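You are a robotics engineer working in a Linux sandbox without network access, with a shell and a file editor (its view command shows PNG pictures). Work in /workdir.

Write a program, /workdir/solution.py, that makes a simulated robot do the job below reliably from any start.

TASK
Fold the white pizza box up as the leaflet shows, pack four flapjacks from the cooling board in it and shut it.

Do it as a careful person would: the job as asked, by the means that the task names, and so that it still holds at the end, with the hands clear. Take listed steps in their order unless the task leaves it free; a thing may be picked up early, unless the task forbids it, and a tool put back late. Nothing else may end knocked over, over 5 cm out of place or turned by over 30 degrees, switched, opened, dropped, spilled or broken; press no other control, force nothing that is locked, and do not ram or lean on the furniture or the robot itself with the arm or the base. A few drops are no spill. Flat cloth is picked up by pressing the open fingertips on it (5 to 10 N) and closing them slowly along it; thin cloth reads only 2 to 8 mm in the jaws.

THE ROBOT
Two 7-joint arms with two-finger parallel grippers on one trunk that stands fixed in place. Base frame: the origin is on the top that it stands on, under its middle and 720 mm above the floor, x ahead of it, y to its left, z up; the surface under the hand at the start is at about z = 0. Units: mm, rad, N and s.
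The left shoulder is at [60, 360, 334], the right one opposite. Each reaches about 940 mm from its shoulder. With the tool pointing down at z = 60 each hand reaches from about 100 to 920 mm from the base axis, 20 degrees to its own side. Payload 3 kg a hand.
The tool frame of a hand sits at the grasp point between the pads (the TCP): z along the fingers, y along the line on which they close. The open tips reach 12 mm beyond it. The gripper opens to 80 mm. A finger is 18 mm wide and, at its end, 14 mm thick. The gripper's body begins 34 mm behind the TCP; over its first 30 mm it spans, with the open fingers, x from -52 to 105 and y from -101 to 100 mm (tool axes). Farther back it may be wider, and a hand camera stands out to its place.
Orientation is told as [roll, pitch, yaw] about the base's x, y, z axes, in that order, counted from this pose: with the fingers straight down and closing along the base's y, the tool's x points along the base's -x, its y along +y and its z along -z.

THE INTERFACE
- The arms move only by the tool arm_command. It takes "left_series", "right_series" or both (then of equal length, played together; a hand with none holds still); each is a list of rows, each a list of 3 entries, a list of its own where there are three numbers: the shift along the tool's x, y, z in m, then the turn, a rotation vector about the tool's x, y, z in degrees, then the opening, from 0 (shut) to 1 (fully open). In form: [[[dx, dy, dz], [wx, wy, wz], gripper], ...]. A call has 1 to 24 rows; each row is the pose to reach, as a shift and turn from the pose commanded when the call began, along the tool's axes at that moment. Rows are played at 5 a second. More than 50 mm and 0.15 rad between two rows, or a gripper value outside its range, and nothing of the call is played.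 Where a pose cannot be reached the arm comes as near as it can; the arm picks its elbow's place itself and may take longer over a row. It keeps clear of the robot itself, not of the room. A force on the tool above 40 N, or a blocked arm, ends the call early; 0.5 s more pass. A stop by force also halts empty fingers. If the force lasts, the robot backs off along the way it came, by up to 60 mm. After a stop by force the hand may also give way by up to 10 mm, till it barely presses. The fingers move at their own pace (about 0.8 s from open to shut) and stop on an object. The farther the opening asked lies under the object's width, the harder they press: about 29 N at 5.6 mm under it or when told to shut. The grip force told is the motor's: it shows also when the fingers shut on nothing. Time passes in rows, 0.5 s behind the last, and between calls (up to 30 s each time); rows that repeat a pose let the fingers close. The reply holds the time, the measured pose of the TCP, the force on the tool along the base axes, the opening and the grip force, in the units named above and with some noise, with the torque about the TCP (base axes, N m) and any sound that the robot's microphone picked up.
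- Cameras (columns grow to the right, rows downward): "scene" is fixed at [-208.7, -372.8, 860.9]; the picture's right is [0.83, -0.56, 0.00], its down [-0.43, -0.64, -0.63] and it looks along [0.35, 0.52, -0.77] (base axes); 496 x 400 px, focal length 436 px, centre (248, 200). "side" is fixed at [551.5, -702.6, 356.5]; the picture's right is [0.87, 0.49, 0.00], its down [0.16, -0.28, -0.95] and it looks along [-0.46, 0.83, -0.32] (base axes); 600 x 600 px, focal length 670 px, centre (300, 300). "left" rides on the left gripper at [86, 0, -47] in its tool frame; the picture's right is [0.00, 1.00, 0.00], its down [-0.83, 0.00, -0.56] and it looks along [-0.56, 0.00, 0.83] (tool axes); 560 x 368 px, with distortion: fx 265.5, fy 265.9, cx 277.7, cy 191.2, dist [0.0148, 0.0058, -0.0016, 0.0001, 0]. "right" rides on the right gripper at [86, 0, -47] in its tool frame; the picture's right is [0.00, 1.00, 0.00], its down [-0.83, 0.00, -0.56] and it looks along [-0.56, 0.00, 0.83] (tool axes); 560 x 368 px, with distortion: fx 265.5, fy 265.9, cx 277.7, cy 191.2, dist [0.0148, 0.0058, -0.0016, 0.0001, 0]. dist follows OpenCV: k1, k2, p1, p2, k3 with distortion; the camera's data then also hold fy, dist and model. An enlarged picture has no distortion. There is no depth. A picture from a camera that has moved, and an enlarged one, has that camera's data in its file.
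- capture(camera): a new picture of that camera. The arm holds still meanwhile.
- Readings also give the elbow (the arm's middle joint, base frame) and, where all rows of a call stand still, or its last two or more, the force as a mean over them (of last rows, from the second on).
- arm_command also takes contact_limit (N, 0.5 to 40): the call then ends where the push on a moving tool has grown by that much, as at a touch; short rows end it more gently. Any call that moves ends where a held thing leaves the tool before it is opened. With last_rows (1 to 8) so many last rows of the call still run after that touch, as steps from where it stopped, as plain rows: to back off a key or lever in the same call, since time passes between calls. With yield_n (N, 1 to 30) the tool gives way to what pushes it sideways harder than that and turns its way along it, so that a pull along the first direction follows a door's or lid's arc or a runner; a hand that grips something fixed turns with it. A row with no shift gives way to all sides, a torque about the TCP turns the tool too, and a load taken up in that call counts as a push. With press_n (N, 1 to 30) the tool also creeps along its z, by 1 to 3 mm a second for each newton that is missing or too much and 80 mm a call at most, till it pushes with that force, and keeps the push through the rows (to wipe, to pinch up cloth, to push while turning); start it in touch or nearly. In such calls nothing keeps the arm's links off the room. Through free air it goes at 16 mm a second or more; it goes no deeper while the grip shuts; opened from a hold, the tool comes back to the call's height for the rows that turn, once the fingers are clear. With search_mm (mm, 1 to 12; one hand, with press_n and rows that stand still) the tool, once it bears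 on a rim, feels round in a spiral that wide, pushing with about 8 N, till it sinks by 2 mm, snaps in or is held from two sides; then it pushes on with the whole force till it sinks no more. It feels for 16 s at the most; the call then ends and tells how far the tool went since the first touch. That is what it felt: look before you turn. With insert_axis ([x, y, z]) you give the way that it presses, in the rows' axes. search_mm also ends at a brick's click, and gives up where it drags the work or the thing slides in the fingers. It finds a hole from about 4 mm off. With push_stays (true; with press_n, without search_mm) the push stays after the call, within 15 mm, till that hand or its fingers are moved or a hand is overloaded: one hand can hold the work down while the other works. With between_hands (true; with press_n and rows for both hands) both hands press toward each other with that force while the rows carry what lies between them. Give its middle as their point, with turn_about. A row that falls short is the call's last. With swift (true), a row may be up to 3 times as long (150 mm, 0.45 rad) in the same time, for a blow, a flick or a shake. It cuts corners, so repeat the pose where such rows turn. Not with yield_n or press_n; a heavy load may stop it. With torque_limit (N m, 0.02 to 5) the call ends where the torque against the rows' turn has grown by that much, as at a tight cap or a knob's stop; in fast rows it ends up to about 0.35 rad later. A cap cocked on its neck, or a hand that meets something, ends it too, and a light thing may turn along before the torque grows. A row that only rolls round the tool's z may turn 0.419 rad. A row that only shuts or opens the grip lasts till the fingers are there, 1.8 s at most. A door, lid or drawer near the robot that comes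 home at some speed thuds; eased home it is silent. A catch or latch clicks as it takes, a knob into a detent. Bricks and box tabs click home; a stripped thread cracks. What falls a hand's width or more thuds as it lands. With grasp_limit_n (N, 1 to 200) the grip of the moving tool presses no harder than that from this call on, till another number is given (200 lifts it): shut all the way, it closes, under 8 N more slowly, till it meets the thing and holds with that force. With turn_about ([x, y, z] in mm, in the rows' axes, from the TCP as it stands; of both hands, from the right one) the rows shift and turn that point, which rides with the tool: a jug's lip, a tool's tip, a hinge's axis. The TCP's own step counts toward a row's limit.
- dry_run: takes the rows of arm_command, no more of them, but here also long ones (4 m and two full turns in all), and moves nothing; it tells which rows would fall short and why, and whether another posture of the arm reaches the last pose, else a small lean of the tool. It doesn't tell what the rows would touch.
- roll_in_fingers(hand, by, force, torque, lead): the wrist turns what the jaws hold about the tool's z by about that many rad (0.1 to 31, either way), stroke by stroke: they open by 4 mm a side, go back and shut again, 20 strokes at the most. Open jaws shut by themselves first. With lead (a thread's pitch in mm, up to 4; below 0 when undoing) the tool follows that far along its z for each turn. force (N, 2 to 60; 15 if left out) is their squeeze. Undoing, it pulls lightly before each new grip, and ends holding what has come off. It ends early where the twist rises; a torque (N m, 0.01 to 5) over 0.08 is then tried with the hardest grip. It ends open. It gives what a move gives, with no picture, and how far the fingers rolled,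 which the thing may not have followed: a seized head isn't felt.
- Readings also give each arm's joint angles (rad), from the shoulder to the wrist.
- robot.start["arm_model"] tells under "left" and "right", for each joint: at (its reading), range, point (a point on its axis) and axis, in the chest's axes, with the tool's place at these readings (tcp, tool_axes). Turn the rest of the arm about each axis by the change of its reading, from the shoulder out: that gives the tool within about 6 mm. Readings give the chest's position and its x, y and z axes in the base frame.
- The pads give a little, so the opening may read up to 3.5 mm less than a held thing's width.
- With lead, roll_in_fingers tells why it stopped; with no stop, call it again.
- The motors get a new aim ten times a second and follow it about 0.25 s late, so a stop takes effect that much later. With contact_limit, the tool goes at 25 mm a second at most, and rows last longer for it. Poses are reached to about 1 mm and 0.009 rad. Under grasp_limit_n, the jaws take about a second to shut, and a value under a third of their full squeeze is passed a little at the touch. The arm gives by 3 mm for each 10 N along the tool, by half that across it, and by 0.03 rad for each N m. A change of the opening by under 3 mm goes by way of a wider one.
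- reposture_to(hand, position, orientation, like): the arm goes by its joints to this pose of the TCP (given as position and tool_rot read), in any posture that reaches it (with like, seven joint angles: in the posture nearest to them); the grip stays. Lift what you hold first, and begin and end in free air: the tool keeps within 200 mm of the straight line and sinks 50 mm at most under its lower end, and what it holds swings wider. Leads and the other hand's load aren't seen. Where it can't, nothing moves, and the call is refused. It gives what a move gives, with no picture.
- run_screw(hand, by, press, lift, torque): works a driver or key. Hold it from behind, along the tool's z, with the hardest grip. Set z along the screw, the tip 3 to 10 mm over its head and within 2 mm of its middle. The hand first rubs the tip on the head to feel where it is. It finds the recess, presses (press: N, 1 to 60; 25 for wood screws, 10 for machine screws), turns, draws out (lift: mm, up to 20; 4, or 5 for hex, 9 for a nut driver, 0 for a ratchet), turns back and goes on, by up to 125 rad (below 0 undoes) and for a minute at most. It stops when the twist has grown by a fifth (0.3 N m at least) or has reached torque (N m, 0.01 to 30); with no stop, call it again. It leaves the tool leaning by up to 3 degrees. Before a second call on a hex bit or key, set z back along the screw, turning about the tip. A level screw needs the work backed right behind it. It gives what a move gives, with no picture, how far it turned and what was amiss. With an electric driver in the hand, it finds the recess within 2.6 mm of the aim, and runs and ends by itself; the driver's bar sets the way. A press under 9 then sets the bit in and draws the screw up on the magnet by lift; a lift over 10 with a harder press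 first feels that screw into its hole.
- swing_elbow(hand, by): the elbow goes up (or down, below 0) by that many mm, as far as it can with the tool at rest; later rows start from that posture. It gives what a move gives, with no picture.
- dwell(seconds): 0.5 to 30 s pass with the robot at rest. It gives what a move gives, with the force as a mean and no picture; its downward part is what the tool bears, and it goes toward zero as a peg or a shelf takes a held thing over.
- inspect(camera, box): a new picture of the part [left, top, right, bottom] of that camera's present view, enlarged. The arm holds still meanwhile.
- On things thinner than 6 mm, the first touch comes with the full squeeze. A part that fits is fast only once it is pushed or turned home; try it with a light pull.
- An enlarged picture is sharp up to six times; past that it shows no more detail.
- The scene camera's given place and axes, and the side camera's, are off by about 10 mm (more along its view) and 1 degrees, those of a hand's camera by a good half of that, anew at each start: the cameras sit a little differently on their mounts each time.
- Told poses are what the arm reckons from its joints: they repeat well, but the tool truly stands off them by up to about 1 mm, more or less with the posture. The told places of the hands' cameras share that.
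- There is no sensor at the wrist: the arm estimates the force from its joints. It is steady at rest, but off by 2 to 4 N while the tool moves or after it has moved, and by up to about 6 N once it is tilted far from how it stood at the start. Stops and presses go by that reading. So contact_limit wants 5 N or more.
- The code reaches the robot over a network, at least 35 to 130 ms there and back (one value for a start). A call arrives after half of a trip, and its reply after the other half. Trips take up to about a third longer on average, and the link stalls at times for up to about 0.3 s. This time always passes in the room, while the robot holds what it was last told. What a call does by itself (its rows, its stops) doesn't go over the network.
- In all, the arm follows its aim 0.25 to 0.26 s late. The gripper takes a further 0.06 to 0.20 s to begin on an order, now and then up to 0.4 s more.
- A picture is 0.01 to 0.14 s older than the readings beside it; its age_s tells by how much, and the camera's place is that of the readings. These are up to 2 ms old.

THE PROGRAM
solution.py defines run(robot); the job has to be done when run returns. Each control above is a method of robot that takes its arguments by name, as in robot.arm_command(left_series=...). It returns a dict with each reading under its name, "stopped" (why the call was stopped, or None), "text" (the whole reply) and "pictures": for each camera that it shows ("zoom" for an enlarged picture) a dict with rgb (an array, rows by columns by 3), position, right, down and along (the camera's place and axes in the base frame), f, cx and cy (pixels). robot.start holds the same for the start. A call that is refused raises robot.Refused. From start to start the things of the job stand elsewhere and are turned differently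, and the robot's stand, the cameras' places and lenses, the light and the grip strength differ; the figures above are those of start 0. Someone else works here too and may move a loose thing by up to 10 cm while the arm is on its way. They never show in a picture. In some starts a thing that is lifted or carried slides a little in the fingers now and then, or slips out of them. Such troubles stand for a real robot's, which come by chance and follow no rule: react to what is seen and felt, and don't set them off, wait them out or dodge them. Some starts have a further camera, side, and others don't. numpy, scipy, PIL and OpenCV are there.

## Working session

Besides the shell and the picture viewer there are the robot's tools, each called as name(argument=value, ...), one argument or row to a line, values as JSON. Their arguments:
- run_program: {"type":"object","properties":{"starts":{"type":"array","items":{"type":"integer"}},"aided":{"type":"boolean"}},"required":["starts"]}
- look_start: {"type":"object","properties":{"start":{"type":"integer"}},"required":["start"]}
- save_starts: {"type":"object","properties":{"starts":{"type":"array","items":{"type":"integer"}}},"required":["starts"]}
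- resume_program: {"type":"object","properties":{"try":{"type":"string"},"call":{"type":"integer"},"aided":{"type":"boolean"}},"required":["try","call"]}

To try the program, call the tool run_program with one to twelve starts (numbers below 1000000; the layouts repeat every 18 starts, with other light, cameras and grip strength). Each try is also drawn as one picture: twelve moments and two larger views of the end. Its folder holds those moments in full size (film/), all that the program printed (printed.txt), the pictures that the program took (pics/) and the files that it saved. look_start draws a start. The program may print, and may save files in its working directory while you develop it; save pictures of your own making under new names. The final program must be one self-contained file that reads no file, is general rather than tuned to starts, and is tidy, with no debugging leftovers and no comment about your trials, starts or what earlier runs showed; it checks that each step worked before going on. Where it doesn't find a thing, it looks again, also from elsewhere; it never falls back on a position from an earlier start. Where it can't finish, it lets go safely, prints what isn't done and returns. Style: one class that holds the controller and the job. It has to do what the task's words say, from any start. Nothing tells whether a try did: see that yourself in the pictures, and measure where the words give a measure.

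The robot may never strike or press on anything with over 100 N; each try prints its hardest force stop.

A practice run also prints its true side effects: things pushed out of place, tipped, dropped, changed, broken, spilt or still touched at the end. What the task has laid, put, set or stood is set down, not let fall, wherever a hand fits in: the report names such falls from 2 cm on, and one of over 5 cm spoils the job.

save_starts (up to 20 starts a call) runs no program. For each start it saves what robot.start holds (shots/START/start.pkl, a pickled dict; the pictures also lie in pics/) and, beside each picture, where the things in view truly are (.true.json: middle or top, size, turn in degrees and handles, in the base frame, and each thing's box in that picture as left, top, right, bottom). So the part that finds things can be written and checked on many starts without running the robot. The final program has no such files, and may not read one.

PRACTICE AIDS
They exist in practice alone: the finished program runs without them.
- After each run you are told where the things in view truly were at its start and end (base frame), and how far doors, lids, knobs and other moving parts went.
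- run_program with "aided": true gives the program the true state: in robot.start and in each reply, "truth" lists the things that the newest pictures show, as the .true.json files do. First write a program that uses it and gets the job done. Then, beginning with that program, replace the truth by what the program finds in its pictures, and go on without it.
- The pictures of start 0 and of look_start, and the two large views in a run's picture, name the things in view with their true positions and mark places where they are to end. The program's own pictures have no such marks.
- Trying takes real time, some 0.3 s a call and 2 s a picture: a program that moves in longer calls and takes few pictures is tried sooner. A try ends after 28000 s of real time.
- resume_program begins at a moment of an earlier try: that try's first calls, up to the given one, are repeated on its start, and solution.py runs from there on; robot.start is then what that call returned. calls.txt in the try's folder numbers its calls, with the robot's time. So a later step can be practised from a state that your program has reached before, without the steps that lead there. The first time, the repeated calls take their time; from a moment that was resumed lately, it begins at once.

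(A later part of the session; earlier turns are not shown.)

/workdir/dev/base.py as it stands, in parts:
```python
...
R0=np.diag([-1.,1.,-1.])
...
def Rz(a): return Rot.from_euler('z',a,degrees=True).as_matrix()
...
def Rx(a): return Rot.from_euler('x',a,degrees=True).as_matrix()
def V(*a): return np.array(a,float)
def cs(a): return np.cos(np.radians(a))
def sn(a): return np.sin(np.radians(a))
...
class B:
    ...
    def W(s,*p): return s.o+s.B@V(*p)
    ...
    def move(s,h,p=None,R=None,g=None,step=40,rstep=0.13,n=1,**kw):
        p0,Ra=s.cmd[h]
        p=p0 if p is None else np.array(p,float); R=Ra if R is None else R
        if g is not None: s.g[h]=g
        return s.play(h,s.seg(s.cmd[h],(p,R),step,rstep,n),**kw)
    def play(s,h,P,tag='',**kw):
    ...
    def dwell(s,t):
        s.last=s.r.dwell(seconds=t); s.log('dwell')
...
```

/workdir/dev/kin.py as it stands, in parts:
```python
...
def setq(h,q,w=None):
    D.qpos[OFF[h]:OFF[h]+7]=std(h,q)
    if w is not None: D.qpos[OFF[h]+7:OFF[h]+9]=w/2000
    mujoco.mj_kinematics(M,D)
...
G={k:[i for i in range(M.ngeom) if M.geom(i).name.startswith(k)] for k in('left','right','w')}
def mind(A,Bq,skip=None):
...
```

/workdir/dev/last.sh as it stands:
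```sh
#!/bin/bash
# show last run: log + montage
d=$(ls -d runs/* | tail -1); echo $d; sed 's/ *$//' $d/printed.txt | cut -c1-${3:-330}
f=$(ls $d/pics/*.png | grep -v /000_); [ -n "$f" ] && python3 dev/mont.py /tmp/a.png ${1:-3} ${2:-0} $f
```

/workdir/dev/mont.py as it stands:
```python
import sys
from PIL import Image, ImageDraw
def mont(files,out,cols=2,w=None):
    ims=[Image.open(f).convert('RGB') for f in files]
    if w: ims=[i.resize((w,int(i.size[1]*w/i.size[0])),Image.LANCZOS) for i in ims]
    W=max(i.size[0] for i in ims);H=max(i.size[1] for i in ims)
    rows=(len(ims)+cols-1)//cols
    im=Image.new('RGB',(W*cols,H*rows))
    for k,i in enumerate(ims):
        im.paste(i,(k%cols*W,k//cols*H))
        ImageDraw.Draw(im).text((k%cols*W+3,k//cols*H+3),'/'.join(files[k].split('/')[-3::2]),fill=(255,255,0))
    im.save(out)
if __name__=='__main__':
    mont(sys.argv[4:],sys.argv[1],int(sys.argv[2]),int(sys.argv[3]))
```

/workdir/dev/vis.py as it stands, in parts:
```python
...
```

```bash
cd /workdir/dev && cat > chk.py <<'E'
import sys
from kin import *
np.set_printoptions(precision=2)
H=pickle.load(open(sys.argv[1]+'/hist.pkl','rb'))
for i,r in enumerate(H):
    if 'other arm' in r['text'] or str(i+1) in sys.argv[2:]:
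        for h in('left','right'): setq(h,r[h+'_joint angles'],r[h+'_grip_width'])
        print(i+1,'HIT' if 'hand on' in r['text'] else 'meet' if 'meet' in r['text'] else '',mind(G['left'],G['right']),np.array(r['left_joint angles']),np.array(r['right_joint angles']))
E
python3 chk.py ../runs/014_start7 2 8; cd ..; grep -nE " 1(46|47|52|53|59)\.[0-9] s" runs/014_start7/calls.txt
cat dev/base.py > solution.py; cat >> solution.py <<'E'
def run(robot):
    b=B(robot)
    b.move('right',n=4,press_n=28,push_stays=True)
    def P(a,L=38):
        r=L-10
        t=np.clip(a-60,0,20)
        R=b.B@Rx(-t)@Rz(-90)@R0
        if a+t<90: s,z=L*cs(a)+1.5*sn(a)-10*sn(t),max(2,L*sn(a)-8.5)
        else: s,z=r*cs(a)+1.5*sn(a),1.5+r*sn(a)-1.5*cs(a)
        return b.W(0,76+s,z)-R@V(-8.8,0,12),R
    R=P(0)[1]
    b.move('left',b.W(0,126,14),R)
    b.move('left',b.W(0,118,16),R,n=2)
    b.play('left',[(P(a)[0]-b.B@V(0,3,0),R) for a in (20,30,40,50)])
    cur=50
    for top,hold in ((65,0),(90,0),(90,20),(115,0),(115,0),(135,0),(150,0),(150,10),(160,0)):
        b.play('left',[P(a) for a in np.linspace(cur,top,20)],tag=str(top))
        if hold: b.dwell(hold)
        cur=max(top*.3,20)
        b.play('left',[P(a) for a in np.linspace(top,cur,20)],tag='back')
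    b.dwell(2); b.dwell(20)
    print(' '*3000)
E
```

```text
2  (0.0, 'left_hand', 'right_bbox') [ 0.43  0.48  0.47  2.55 -0.93  0.26  0.35] [ 0.59  0.31  0.15  2.73  1.76  0.17 -2.75]
8  (11.3, 'left_l6b', 'right_l5c') [ 0.38  0.46  0.6   2.48 -0.76  0.37  0.25] [ 0.59  0.31  0.15  2.73  1.76  0.17 -2.75]
17 meet (-0.2, 'left_l6b', 'right_l5c') [ 0.78  0.4   0.26  2.48 -0.36  0.29 -0.04] [ 0.59  0.31  0.15  2.73  1.77  0.17 -2.75]
19 meet (-0.2, 'left_l6b', 'right_l5c') [ 0.78  0.4   0.26  2.48 -0.36  0.29 -0.04] [ 0.59  0.31  0.15  2.73  1.77  0.17 -2.75]
90:90 146.8 s arm_command
93:93 152.7 s arm_command
96:96 159.3 s arm_command
```

resume_program(
  try="013_start7",
  call=80,
  aided=true,
)

```text
start 7: the program ran to its end; ended at 275 s after 26 calls; force stops 0; side effects: bake box is still touched; picture: runs/015_start7/film.png
truly, at the start (base frame, mm): white pizza box middle [180.0, -126.0, 2.0], turned -82.0 degrees; flapjack middle [98.0, 226.0, 19.0], turned -84.0 degrees; white pizza box inside top [182.0, -126.0, 3.0], turned -82.0 degrees; flapjack middle [202.0, 226.0, 19.0], turned -91.0 degrees; flapjack middle [202.0, 134.0, 19.0], turned -83.0 degrees; flapjack middle [98.0, 134.0, 19.0], turned -87.0 degrees; white pizza box left lid wing middle [366.0, -14.0, 2.0], turned to 0.0 degrees (shut 90.0, open 0.0); leaflet middle [441.0, 305.0, 133.0], turned -93.0 degrees; white pizza box lid flap middle [465.0, -88.0, 2.0], turned to 0.0 degrees (shut 90.0, open 0.0); white pizza box left back ear middle [267.0, -18.0, 2.0], turned to 0.0 degrees (shut 90.0, open 0.0); white pizza box lid middle [375.0, -100.0, 2.0], turned to 0.0 degrees (shut 90.0, open 0.0); white pizza box back wall middle [280.0, -113.0, 2.0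], turned to -0.0 degrees (shut 90.0, open 0.0); white pizza box right lid wing middle [389.0, -185.0, 2.0], turned to 0.0 degrees (shut 90.0, open 0.0); white pizza box left side middle [168.0, -31.0, 2.0], turned to 0.0 degrees (shut 90.0, open 0.0); cooling board middle [150.0, 180.0, 4.0], turned -90.0 degrees; white pizza box right back ear middle [292.0, -207.0, 2.0], turned to 0.0 degrees (shut 90.0, open 0.0)
truly, at the end (base frame, mm): white pizza box middle [275.0, -125.0, 2.0], turned -81.0 degrees; flapjack middle [98.0, 226.0, 19.0], turned -84.0 degrees; white pizza box inside top [277.0, -125.0, 3.0], turned -81.0 degrees; flapjack middle [202.0, 226.0, 19.0], turned -91.0 degrees; flapjack middle [202.0, 134.0, 19.0], turned -83.0 degrees; flapjack middle [98.0, 134.0, 19.0], turned -87.0 degrees; white pizza box left side middle [263.0, -49.0, 21.0], turned to 87.9 degrees (shut 90.0, open 0.0); white pizza box right side middle [290.0, -220.0, 2.0], turned to 0.9 degrees (shut 90.0, open 0.0); white pizza box right back ear middle [389.0, -204.0, 2.0], turned to 0.3 degrees (shut 90.0, open 0.0); white pizza box back wall middle [375.0, -109.0, 2.0], turned to 0.3 degrees (shut 90.0, open 0.0); white pizza box left back ear middle [359.0, -27.0, 20.0], turned to -18.7 degrees (shut 90.0, open 0.0); white pizza box left front ear middle [162.0, -58.0, 20.0], turned to -18.7 degrees (shut 90.0, open 0.0); white pizza box right front ear middle [190.0, -236.0, 2.0], turned to -0.0 degrees (shut 90.0, open 0.0); white pizza box front wall middle [176.0, -141.0, 2.0], turned to 0.1 degrees (shut 90.0, open 0.0); white pizza box wall top middle [153.0, -145.0, 2.0], turned to -0.0 degrees (shut 90.0, open 0.0); white pizza box right lid wing middle [485.0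, -179.0, 2.0], turned to 0.0 degrees (shut 90.0, open 0.0)
truly, parts that move: white pizza box left lid wing turns from 90 (shut) to 0 (open) degrees: 0 at the start, 0 to 0 on the way, 0 at the end; white pizza box lid flap turns from 90 (shut) to 0 (open) degrees: 0 at the start, 0 to 0 on the way, 0 at the end; white pizza box left back ear turns from 90 (shut) to 0 (open) degrees: 0 at the start, -32.6 to 0.2 on the way, -18.7 at the end; white pizza box lid turns from 90 (shut) to 0 (open) degrees: 0 at the start, 0 to 0 on the way, 0 at the end; white pizza box back wall turns from 90 (shut) to 0 (open) degrees: -0 at the start, -0 to 0.4 on the way, 0.3 at the end; white pizza box right lid wing turns from 90 (shut) to 0 (open) degrees: 0 at the start, 0 to 0 on the way, 0 at the end; white pizza box left side turns from 90 (shut) to 0 (open) degrees: 0 at the start, 0 to 148.4 on the way, 87.9 at the end; white pizza box right back ear turns from 90 (shut) to 0 (open) degrees: 0 at the start, 0 to 0.3 on the way, 0.3 at the end
```

```bash
cd /workdir; dev/last.sh 1 2>/dev/null
```

```text
runs/015_start7
1 right  t=132 [ 29.5 -55.8  16.3] F[-1.  -7.5 26.9] w64.3 BOX(275,-127,2 y9 t0) ls=11 |
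2 left  t=133 [ -0.1 125.4  14.4] F[-0.9 -0.7 -1. ] w0.0  |
3 left  t=134 [  0.2 122.   15.1] F[ 1.7 11.2  0.6] w0.0  |
4 left  t=135 [  0.1 113.4  33.1] F[-0.1 18.3  7.4] w0.0 BOX(275,-127,1 y9 t0) ls=42.5 |
5 left 65 t=140 [  0.2 104.9  39.1] F[0.8 9.5 5.5] w0.0 ls=60.7 |
6 left back t=144 [  0.  120.9  16.3] F[ 0.7  0.5 -0.5] w0.0 BOX(275,-127,2 y9 t0) ls=21.1 |
7 left 90 t=149 [-0.7 91.6 36.8] F[-1.6  5.7 -3.3] w0.0 ls=86.4 rs=1 |
8 left back t=153 [ -0.5 119.4  20.5] F[ 2.1 -1.5  0. ] w0.0 ls=42.6 |
9 left 90 t=158 [-0.3 90.7 37.5] F[-0.2  5.6 -0.7] w0.0 ls=90 |
10 dwell t=179 [-0.1 90.4 37.6] F[-0.2  4.6 -1.4] w0.0 [ 29.6 -54.8  16.4] F[-0.3 -6.  26.8] w64.3 BOX(275,-126,2 y9 t0) ls=90.9 |
11 left back t=183 [  0.1 118.8  20.9] F[-0.7 -2.  -2.1] w0.0 ls=52.8 |
12 left 115 t=188 [-0.3 78.9 36. ] F[-0.1  5.5 -1.2] w0.0 ls=115.3 |
13 left back t=193 [  0.1 116.9  25.1] F[-0.4 -0.7 -1.2] w0.0 ls=59.6 |
14 left 115 t=198 [-0.3 79.5 35.8] F[-0.8  5.7  0.7] w0.0 ls=114.6 |
15 left back t=203 [ -0.2 116.4  25. ] F[-1.  -2.1 -1. ] w0.0 ls=62.9 |
16 left 135 t=207 [-0.1 71.6 30.8] F[1.4 6.4 0.7] w0.0 ls=134.5 |
17 left back t=212 [  0.  114.7  28.2] F[-1.  -1.3 -1.3] w0.0 lbe=-0.7 lfe=-0.7 ls=70.3 |
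18 left 150 t=217 [ 0.  68.4 28.4] F[ 0.7 12.2  7.8] w0.0 BOX(275,-126,1 y9 t0) lbe=-14.4 lfe=-14.4 ls=142.1 |
19 left back t=222 [ -0.2 112.9  30.9] F[ 0.4 -2.8 -1. ] w0.0 BOX(275,-126,2 y9 t0) lbe=-5.2 lfe=-5.3 ls=77.1 |
20 left 150 t=227 [-0.1 68.4 28.4] F[ 0.1 11.8  9.5] w0.0 BOX(275,-126,1 y9 t0) lbe=-18 lfe=-18 ls=143.1 |
21 dwell t=237 [-0.4 67.3 27. ] F[ 0.7 10.   6.7] w0.0 [ 29.7 -54.   16.3] F[-0.1 -5.3 27.1] w64.1 lbe=-27.9 lfe=-28 ls=146.1 |
22 left back t=242 [ -0.4 112.4  30.3] F[-0.7 -0.4 -1.6] w0.0 BOX(275,-126,2 y9 t0) lbe=-13.2 lfe=-13.2 ls=87 |
23 left 160 t=247 [ 0.2 66.4 26.1] F[-0.9 13.3 13.7] w0.0 BOX(275,-126,1 y9 t0) lbe=-32.6 lfe=-32.6 ls=148.4 |
24 left back t=252 [ -0.  111.7  31.6] F[ 1.  -1.6 -0.6] w0.0 BOX(275,-126,2 y9 t0) lbe=-18.8 lfe=-18.8 ls=87.9 |
25 dwell t=254 [ -0.2 111.5  31.6] F[ 0.7 -1.9 -0.6] w0.0 [ 29.7 -53.8  16.3] F[-0.8 -4.6 27.6] w64.1  |
26 dwell t=275 [ -0.2 111.5  31.6] F[ 0.4 -1.5 -0.9] w0.0 [ 29.7 -53.4  16.3] F[-0.7 -4.1 27.7] w64.1 BOX(275,-125,2 y9 t0) |
```

```bash
cd /workdir; ls; ls runs | tail -30; cat dev/base.py; cat dev/kin.py; cat dev/chk.py; cat dev/last.sh; cat tools_truth.py
```

```text
dev
pics
runs
shots
solution.py
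start0
tools_truth.py
002_start4
003_start4
004_start0
005_start0
006_start0
006_start17
007_start7
008_start2
009_start7
010_start7
011_start7
012_start7
013_start7
014_start7
015_start7
import numpy as np, cv2, pickle, re
from scipy.spatial.transform import Rotation as Rot
R0=np.diag([-1.,1.,-1.])
def rpy2R(r): return Rot.from_euler('xyz',r).as_matrix()@R0
def R2rpy(R): return Rot.from_matrix(R@R0).as_euler('xyz')
def Rz(a): return Rot.from_euler('z',a,degrees=True).as_matrix()
def Ry(a): return Rot.from_euler('y',a,degrees=True).as_matrix()
def Rx(a): return Rot.from_euler('x',a,degrees=True).as_matrix()
def V(*a): return np.array(a,float)
def cs(a): return np.cos(np.radians(a))
def sn(a): return np.sin(np.radians(a))
np.set_printoptions(precision=1,suppress=True,linewidth=200)
STD=re.compile(r'^(clock|(left|right)_(position|tool_rot|ft_force|torque|grip_width|grip_force|joint angles|elbow):|chest|(left|right) joints allow)')
class B:
    def __init__(s,robot):
        s.r=robot; s.last=robot.start; s.cmd={}; s.g={}; s.n=0; s.hist=[]; s.seen={}
        for h in ('left','right'):
            s.sync(h); s.g[h]=min(1,max(0,s.last[h+'_grip_width']/80))
        s.frame()
    def frame(s):
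        T={t['name']:t for t in s.last['truth']}
        t=T['white pizza box']; s.o=V(*t['centre'][:2],0); s.yaw=t['yaw']+90; s.B=Rz(s.yaw)
    def W(s,*p): return s.o+s.B@V(*p)
    def pose(s,h): return np.array(s.last[h+'_position'],float),rpy2R(s.last[h+'_tool_rot'])
    def sync(s,h): s.cmd[h]=s.pose(h)
    def tr(s,r):
        o=[]
        for t in r.get('truth') or []:
            if t['name']=='white pizza box':
                x='BOX(%d,%d,%d y%d t%d)'%(*t['centre'],t['yaw']+90,t['tilt'])
                if s.seen.get('box')!=x: o.append(x)
                s.seen['box']=x
            elif 'now' in t:
                k=''.join(w[0] for w in t['name'][16:].split())
                if abs(s.seen.get(k,0)-t['now'])>0.6: o.append('%s=%g'%(k,t['now'])); s.seen[k]=t['now']
        return ' '.join(sorted(o))
    def log(s,tag=''):
        r=s.last; s.n+=1
        s.hist.append({k:v for k,v in r.items() if k!='pictures'}); pickle.dump(s.hist,open('hist.pkl','wb'))
        hs=[h for h in ('left','right') if tag.startswith(h)] or ('left','right')
        x=' / '.join(l for l in r['text'].split('\n') if not STD.match(l) and 'stops so far' not in l and 'mean force' not in l and 'still pressing' not in l)
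        x=re.sub(r'stopped in row (\d+) .*as much as was asked.*?tool got',r'TOUCH\1',x).replace('out of reach, approached as far as the arm can','OOR')
        print(s.n,tag,'t=%.0f'%r['clock'],*['%s F%s w%.1f'%(s.B.T@(V(*r[h+'_position'])-s.o),s.B.T@V(*r.get(h+'_mean force',r[h+'_ft_force'])),r[h+'_grip_width']) for h in hs],s.tr(r),'|',x)
    def seg(s,a,b,step=40,rstep=0.13,n=1):
        p0,Ra=a; p,R=b
        rv=Rot.from_matrix(Ra.T@R).as_rotvec()
        n=max(n,int(np.ceil(max(np.linalg.norm(p-p0)/step,np.linalg.norm(rv)/rstep))))
        return [(p0+(p-p0)*k/n,Ra@Rot.from_rotvec(rv*k/n).as_matrix()) for k in range(1,n+1)]
    def move(s,h,p=None,R=None,g=None,step=40,rstep=0.13,n=1,**kw):
        p0,Ra=s.cmd[h]
        p=p0 if p is None else np.array(p,float); R=Ra if R is None else R
        if g is not None: s.g[h]=g
        return s.play(h,s.seg(s.cmd[h],(p,R),step,rstep,n),**kw)
    def play(s,h,P,tag='',**kw):
        for i in range(0,len(P),24):
            p0,Ra=s.cmd[h]
            rows=[[(Ra.T@(q[0]-p0)/1000).tolist(),np.degrees(Rot.from_matrix(Ra.T@q[1]).as_rotvec()).tolist(),float(q[2] if len(q)>2 else s.g[h])] for q in P[i:i+24]]
            s.last=s.r.arm_command(**{h+'_series':rows},**kw)
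            s.cmd[h]=P[i:i+24][-1][:2]; s.g[h]=rows[-1][2]
            s.log(h+' '+tag)
            if s.last['stopped'] or 'press_n' in kw or 'out of reach' in s.last['text']:
                s.sync(h); break
        return s.last
    def snap(s,cam,p=None,r=150):
        s.n+=1
        if p is None: o=s.r.capture(camera=cam)
        else:
            c=s.cams[cam]; d=p-c['position']; z=d@c['along']; u=c['cx']+c['f']*(d@c['right'])/z; v=c['cy']+c['f']*(d@c['down'])/z; k=c['f']*r/z
            H,W=c['rgb'].shape[:2]
            o=s.r.inspect(camera=cam,box=[int(max(0,u-k)),int(max(0,v-k)),int(min(W,u+k)),int(min(H,v+k))])
        print(s.n,'snap',cam,s.tr(o)); return o
    def dwell(s,t):
        s.last=s.r.dwell(seconds=t); s.log('dwell')
    def servo(s,h,p,R=None,tol=0.3,it=3,**kw):
        R=s.cmd[h][1] if R is None else R
        s.move(h,p,R,**kw)
        for k in range(it):
            q,Q=s.pose(h)
            if np.abs(q-p).max()<tol and Rot.from_matrix(Q.T@R).magnitude()<0.006: break
            s.sync(h); s.move(h,p,R,n=2,tag='servo')
    def touch(s,h,d,step=1.0):
        p,R=s.cmd[h]; d=V(*d); r=s.move(h,p+d,step=step,contact_limit=5)
        if r['stopped']:
            u=d/np.linalg.norm(d); s.cmd[h]=(p+u*((s.pose(h)[0]-p)@u),R)
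        return s.pose(h)[0]
    def rel(s,h,d,**kw): return s.move(h,s.cmd[h][0]+s.B@V(*d),**kw)
import numpy as np, pickle, mujoco
from scipy.spatial.transform import Rotation as Rot
from base import *
AM=pickle.load(open('/workdir/shots/0/start.pkl','rb'))['arm_model']
LIM=np.array(AM['right']['range'])
def arm_xml(h):
    m=1 if h=='right' else -1
    return f'''<body name="{h}0" pos="0.06 {-0.36*m} 0.001">
 <geom name="{h}_l0" type="capsule" fromto="0 0 0.03 0 0 0.1" size="0.075"/>
 <body pos="0 0 0.333"><joint name="{h}1"/><geom name="{h}_l1" type="capsule" fromto="0 0 -0.2 0 0 -0.05" size="0.06"/>
 <body quat="1 -1 0 0"><joint name="{h}2"/><geom name="{h}_l2" type="capsule" fromto="0 0 -0.07 0 0 0.07" size="0.06"/>
 <body pos="0 -0.316 0" quat="1 1 0 0"><joint name="{h}3"/><geom name="{h}_l3" type="capsule" fromto="0 0 -0.22 0 0 -0.07" size="0.06"/>
 <body pos="0.0825 0 0" quat="1 1 0 0"><joint name="{h}4"/><geom name="{h}_l4" type="capsule" fromto="0 0 -0.06 0 0 0.06" size="0.058"/>
 <body pos="-0.0825 0.384 0" quat="1 -1 0 0"><joint name="{h}5"/><geom name="{h}_l5a" type="capsule" fromto="0 0 -0.31 0 0 -0.21" size="0.058"/>
   <geom name="{h}_l5b" type="capsule" fromto="0 0.06 -0.2 0 0.095 -0.04" size="0.03"/><geom name="{h}_l5c" type="cylinder" fromto="0 0.015 0 0 0.125 0" size="0.049"/>
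 <body quat="1 1 0 0"><joint name="{h}6"/><geom name="{h}_l6a" type="cylinder" fromto="0 0 -0.02 0 0 0.05" size="0.048"/><geom name="{h}_l6b" type="cylinder" fromto="0.088 -0.052 0 0.088 0.08 0" size="0.044"/>
   <geom name="{h}_l6c" type="capsule" fromto="0 0 0.005 0.088 0.02 0" size="0.045"/>
 <body pos="0.088 0 0" quat="1 1 0 0"><joint name="{h}7"/><geom name="{h}_l7" type="cylinder" fromto="0 0 0.05 0 0 0.107" size="0.044"/>
 <body name="{h}_tcp" pos="0 0 0.207" euler="0 0 180">
   <geom name="{h}_nub" type="box" pos="0 0.06 -0.125" size="0.03 0.028 0.018"/>
   <geom name="{h}_hand" type="mesh" mesh="hand"/>
   <geom name="{h}_bbox" type="box" pos="-0.04 0 -0.06" size="0.012 0.02 0.018"/>
   <geom name="{h}_cam" type="box" pos="0.087 0 -0.067" euler="0 -34 0" size="0.014 0.014 0.014"/>
   <geom name="{h}_stalk" type="capsule" fromto="0.03 0 -0.092 0.08 0 -0.07" size="0.007"/>
   <body><joint name="{h}f1" type="slide" axis="0 1 0"/><geom name="{h}_f1" type="mesh" mesh="fing"/><geom name="{h}_t1" type="box" pos="0 0.0067 0.0033" size="0.0088 0.0067 0.0087"/></body>
   <body euler="0 0 180"><joint name="{h}f2" type="slide" axis="0 1 0"/><geom name="{h}_f2" type="mesh" mesh="fing"/><geom name="{h}_t2" type="box" pos="0 0.0067 0.0033" size="0.0088 0.0067 0.0087"/></body>
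 </body></body></body></body></body></body></body></body></body>'''
def vs(L): return ' '.join('%g'%(c/1000) for p in L for c in p)
HAND=[(sx*x,sy*y,z) for sx in(-1,1) for sy in(-1,1) for x,y,z in((17,96,-34),(21,101,-42),(28,99,-95),(28,88,-106))]
FING=[(sx*x,y,z) for sx in(-1,1) for x,y,z in((9,9,-5.4),(9,15,-5.4),(10.5,25,-22),(10.5,25,-34),(10.5,11,-34))]
XML=f'''<mujoco><compiler angle="degree"/><default><geom contype="0" conaffinity="0"/></default><asset><mesh name="hand" vertex="{vs(HAND)}"/><mesh name="fing" vertex="{vs(FING)}"/></asset><worldbody>
<geom name="w_table" type="box" pos="0.3 0 -0.02" size="0.4 0.8 0.02"/>
<geom name="w_foot" type="cylinder" fromto="0 0 0 0 0 0.09" size="0.05"/>
<geom name="w_bracket" type="box" pos="-0.01 0 0.10" size="0.085 0.035 0.015"/>
<geom name="w_pole" type="capsule" fromto="0 0 0.1 -0.12 0 0.9" size="0.022"/>
<geom name="w_board" type="box" pos="0.125 0.18 0.004" size="0.12 0.11 0.004"/>
<geom name="w_cakes" type="box" pos="0.125 0.18 0.019" size="0.105 0.072 0.011"/>
<geom name="w_leaflet" type="mesh" mesh="leaf"/>
{arm_xml('left')}{arm_xml('right')}</worldbody><asset><mesh name="leaf" vertex="{vs([(x,y,z) for y in (68,530) for x,z in ((325 if y<100 else 295,0),(570,0),(475 if y<100 else 445,265),(540,265))])}"/></asset></mujoco>'''
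M=mujoco.MjModel.from_xml_string(XML); D=mujoco.MjData(M)
def std(h,q):
    m=1 if h=='right' else -1
    return np.array([m*q[0],q[1],m*q[2],-q[3],m*q[4],np.pi-q[5],m*q[6]])
SG={h:np.array([m,1,m,-1,m,-1,m]) for h,m in(('right',1),('left',-1))}
OFF={'left':0,'right':9}
def setq(h,q,w=None):
    D.qpos[OFF[h]:OFF[h]+7]=std(h,q)
    if w is not None: D.qpos[OFF[h]+7:OFF[h]+9]=w/2000
    mujoco.mj_kinematics(M,D)
def fk(h,q):
    setq(h,q); b=D.body(h+'_tcp'); return b.xpos*1000,b.xmat.reshape(3,3).copy()
def jac(h):
    p=D.body(h+'_tcp').xpos; a=D.xaxis[OFF[h]:OFF[h]+7]; c=D.xanchor[OFF[h]:OFF[h]+7]
    return np.r_[np.cross(a,p-c).T,a.T]*SG[h]
G={k:[i for i in range(M.ngeom) if M.geom(i).name.startswith(k)] for k in('left','right','w')}
def mind(A,Bq,skip=None):
    best=(200,'','')
    for i in A:
        for j in Bq:
            if np.linalg.norm(D.geom_xpos[i]-D.geom_xpos[j])-M.geom_rbound[i]-M.geom_rbound[j]>best[0]/1000: continue
            if skip and skip(M.geom(i).name,M.geom(j).name): continue
            d=mujoco.mj_geomDistance(M,D,i,j,0.2,None)*1000
            if d<best[0]: best=(round(d,1),M.geom(i).name,M.geom(j).name)
    return best
import sys
from kin import *
np.set_printoptions(precision=2)
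H=pickle.load(open(sys.argv[1]+'/hist.pkl','rb'))
for i,r in enumerate(H):
    if 'other arm' in r['text'] or str(i+1) in sys.argv[2:]:
        for h in('left','right'): setq(h,r[h+'_joint angles'],r[h+'_grip_width'])
        print(i+1,'HIT' if 'hand on' in r['text'] else 'meet' if 'meet' in r['text'] else '',mind(G['left'],G['right']),np.array(r['left_joint angles']),np.array(r['right_joint angles']))
#!/bin/bash
# show last run: log + montage
d=$(ls -d runs/* | tail -1); echo $d; sed 's/ *$//' $d/printed.txt | cut -c1-${3:-330}
f=$(ls $d/pics/*.png | grep -v /000_); [ -n "$f" ] && python3 dev/mont.py /tmp/a.png ${1:-3} ${2:-0} $f
import json,glob,pickle,sys
def truth(s):
    T={}; fl=[]
    for f in glob.glob(f'shots/{s}/pics/*.true.json'):
        for t in json.load(open(f))['things']:
            if t['name']=='flapjack':
                if not any(abs(t['centre'][0]-u['centre'][0])+abs(t['centre'][1]-u['centre'][1])<3 for u in fl): fl.append(t)
            else: T[t['name']]=t
    return T,fl
if __name__=='__main__':
  for s in range(18):
    T,fl=truth(s)
    d=pickle.load(open(f'shots/{s}/start.pkl','rb'))
    print(s,list(d['pictures']),d['left_position'],d['right_position'],d['chest position'], d['arm_model']['left']['point'][0])
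    for n in T:
        if 'size' in T[n]: print('   ',n,T[n].get('centre',T[n].get('top')),T[n]['size'],T[n]['yaw'])
    print('   ',[(f['centre'],f['size'],f['yaw']) for f in fl])
    print('   ',[n[16:] for n in T if 'size' not in T[n]])
```

```bash
cd /workdir; cat dev/vis.py; cat dev/mont.py; cat solution.py | tail -60; ls start0/pics; ls shots/0 shots/0/pics; nproc; free -g
```

```text
import numpy as np, cv2, json
from PIL import Image
def load(f):
    f=f[:-4] if f.endswith('.png') else f
    p=json.load(open(f+'.json'))
    for k in ('position','right','down','along'): p[k]=np.array(p[k])
    p['rgb']=np.array(Image.open(f+'.png').convert('RGB')); return p
def proj(p,X):
    d=np.asarray(X,float)-p['position']; z=d@p['along']; x=d@p['right']/z; y=d@p['down']/z
    if p.get('dist') is not None:
        k1,k2,p1,p2,k3=p['dist']; r=x*x+y*y; k=1+r*(k1+r*(k2+r*k3))
        x,y=x*k+2*p1*x*y+p2*(r+2*x*x),y*k+p1*(r+2*y*y)+2*p2*x*y
    return np.stack([p['cx']+p['f']*x,p['cy']+p.get('fy',p['f'])*y],-1)
def rect(p,o,a,b,ar,br,s):
    A,Bb=np.meshgrid(np.arange(ar[0],ar[1],1/s),np.arange(br[0],br[1],1/s))
    X=np.array(o)+A[...,None]*np.array(a)+Bb[...,None]*np.array(b)
    uv=(proj(p,X)-0.5).astype(np.float32)
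    return cv2.remap(p['rgb'],uv[...,0],uv[...,1],cv2.INTER_LINEAR)
def grid(im,ar,br,s,step=10):
    o=im.copy()
    for a in range(int(np.ceil(ar[0]/step))*step,ar[1],step):
        x=int((a-ar[0])*s); cv2.line(o,(x,0),(x,im.shape[0]),(0,255,255),1)
    for a in range(int(np.ceil(br[0]/step))*step,br[1],step):
        x=int((a-br[0])*s); cv2.line(o,(0,x),(im.shape[1],x),(0,255,255),1)
    o=cv2.addWeighted(o,.3,im,.7,0)
    for a in range(int(np.ceil(ar[0]/step))*step,ar[1],step): cv2.putText(o,str(a),(int((a-ar[0])*s),10),0,.35,(255,255,0))
    for a in range(int(np.ceil(br[0]/step))*step,br[1],step): cv2.putText(o,str(a),(0,int((a-br[0])*s)),0,.35,(255,255,0))
    return o
import sys
from PIL import Image, ImageDraw
def mont(files,out,cols=2,w=None):
    ims=[Image.open(f).convert('RGB') for f in files]
    if w: ims=[i.resize((w,int(i.size[1]*w/i.size[0])),Image.LANCZOS) for i in ims]
    W=max(i.size[0] for i in ims);H=max(i.size[1] for i in ims)
    rows=(len(ims)+cols-1)//cols
    im=Image.new('RGB',(W*cols,H*rows))
    for k,i in enumerate(ims):
        im.paste(i,(k%cols*W,k//cols*H))
        ImageDraw.Draw(im).text((k%cols*W+3,k//cols*H+3),'/'.join(files[k].split('/')[-3::2]),fill=(255,255,0))
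    im.save(out)
if __name__=='__main__':
    mont(sys.argv[4:],sys.argv[1],int(sys.argv[2]),int(sys.argv[3]))
    def move(s,h,p=None,R=None,g=None,step=40,rstep=0.13,n=1,**kw):
        p0,Ra=s.cmd[h]
        p=p0 if p is None else np.array(p,float); R=Ra if R is None else R
        if g is not None: s.g[h]=g
        return s.play(h,s.seg(s.cmd[h],(p,R),step,rstep,n),**kw)
    def play(s,h,P,tag='',**kw):
        for i in range(0,len(P),24):
            p0,Ra=s.cmd[h]
            rows=[[(Ra.T@(q[0]-p0)/1000).tolist(),np.degrees(Rot.from_matrix(Ra.T@q[1]).as_rotvec()).tolist(),float(q[2] if len(q)>2 else s.g[h])] for q in P[i:i+24]]
            s.last=s.r.arm_command(**{h+'_series':rows},**kw)
            s.cmd[h]=P[i:i+24][-1][:2]; s.g[h]=rows[-1][2]
            s.log(h+' '+tag)
            if s.last['stopped'] or 'press_n' in kw or 'out of reach' in s.last['text']:
                s.sync(h); break
        return s.last
    def snap(s,cam,p=None,r=150):
        s.n+=1
        if p is None: o=s.r.capture(camera=cam)
        else:
            c=s.cams[cam]; d=p-c['position']; z=d@c['along']; u=c['cx']+c['f']*(d@c['right'])/z; v=c['cy']+c['f']*(d@c['down'])/z; k=c['f']*r/z
            H,W=c['rgb'].shape[:2]
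            o=s.r.inspect(camera=cam,box=[int(max(0,u-k)),int(max(0,v-k)),int(min(W,u+k)),int(min(H,v+k))])
        print(s.n,'snap',cam,s.tr(o)); return o
    def dwell(s,t):
        s.last=s.r.dwell(seconds=t); s.log('dwell')
    def servo(s,h,p,R=None,tol=0.3,it=3,**kw):
        R=s.cmd[h][1] if R is None else R
        s.move(h,p,R,**kw)
        for k in range(it):
            q,Q=s.pose(h)
            if np.abs(q-p).max()<tol and Rot.from_matrix(Q.T@R).magnitude()<0.006: break
            s.sync(h); s.move(h,p,R,n=2,tag='servo')
    def touch(s,h,d,step=1.0):
        p,R=s.cmd[h]; d=V(*d); r=s.move(h,p+d,step=step,contact_limit=5)
        if r['stopped']:
            u=d/np.linalg.norm(d); s.cmd[h]=(p+u*((s.pose(h)[0]-p)@u),R)
        return s.pose(h)[0]
    def rel(s,h,d,**kw): return s.move(h,s.cmd[h][0]+s.B@V(*d),**kw)
def run(robot):
    b=B(robot)
    b.move('right',n=4,press_n=28,push_stays=True)
    def P(a,L=38):
        r=L-10
        t=np.clip(a-60,0,20)
        R=b.B@Rx(-t)@Rz(-90)@R0
        if a+t<90: s,z=L*cs(a)+1.5*sn(a)-10*sn(t),max(2,L*sn(a)-8.5)
        else: s,z=r*cs(a)+1.5*sn(a),1.5+r*sn(a)-1.5*cs(a)
        return b.W(0,76+s,z)-R@V(-8.8,0,12),R
    R=P(0)[1]
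    b.move('left',b.W(0,126,14),R)
    b.move('left',b.W(0,118,16),R,n=2)
    b.play('left',[(P(a)[0]-b.B@V(0,3,0),R) for a in (20,30,40,50)])
    cur=50
    for top,hold in ((65,0),(90,0),(90,20),(115,0),(115,0),(135,0),(150,0),(150,10),(160,0)):
        b.play('left',[P(a) for a in np.linspace(cur,top,20)],tag=str(top))
        if hold: b.dwell(hold)
        cur=max(top*.3,20)
        b.play('left',[P(a) for a in np.linspace(top,cur,20)],tag='back')
    b.dwell(2); b.dwell(20)
    print(' '*3000)
000_left.json
000_left.png
000_right.json
000_right.png
000_scene.json
000_scene.png
000_side.json
000_side.png
shots/0:
pics
start.pkl

shots/0/pics:
000_left.json
000_left.png
000_left.true.json
000_right.json
000_right.png
000_right.true.json
000_scene.json
000_scene.png
000_scene.true.json
000_side.json
000_side.png
000_side.true.json
2
               total        used        free      shared  buff/cache   available
Mem:               3           0           3           0           0           3
Swap:              0           0           0
```

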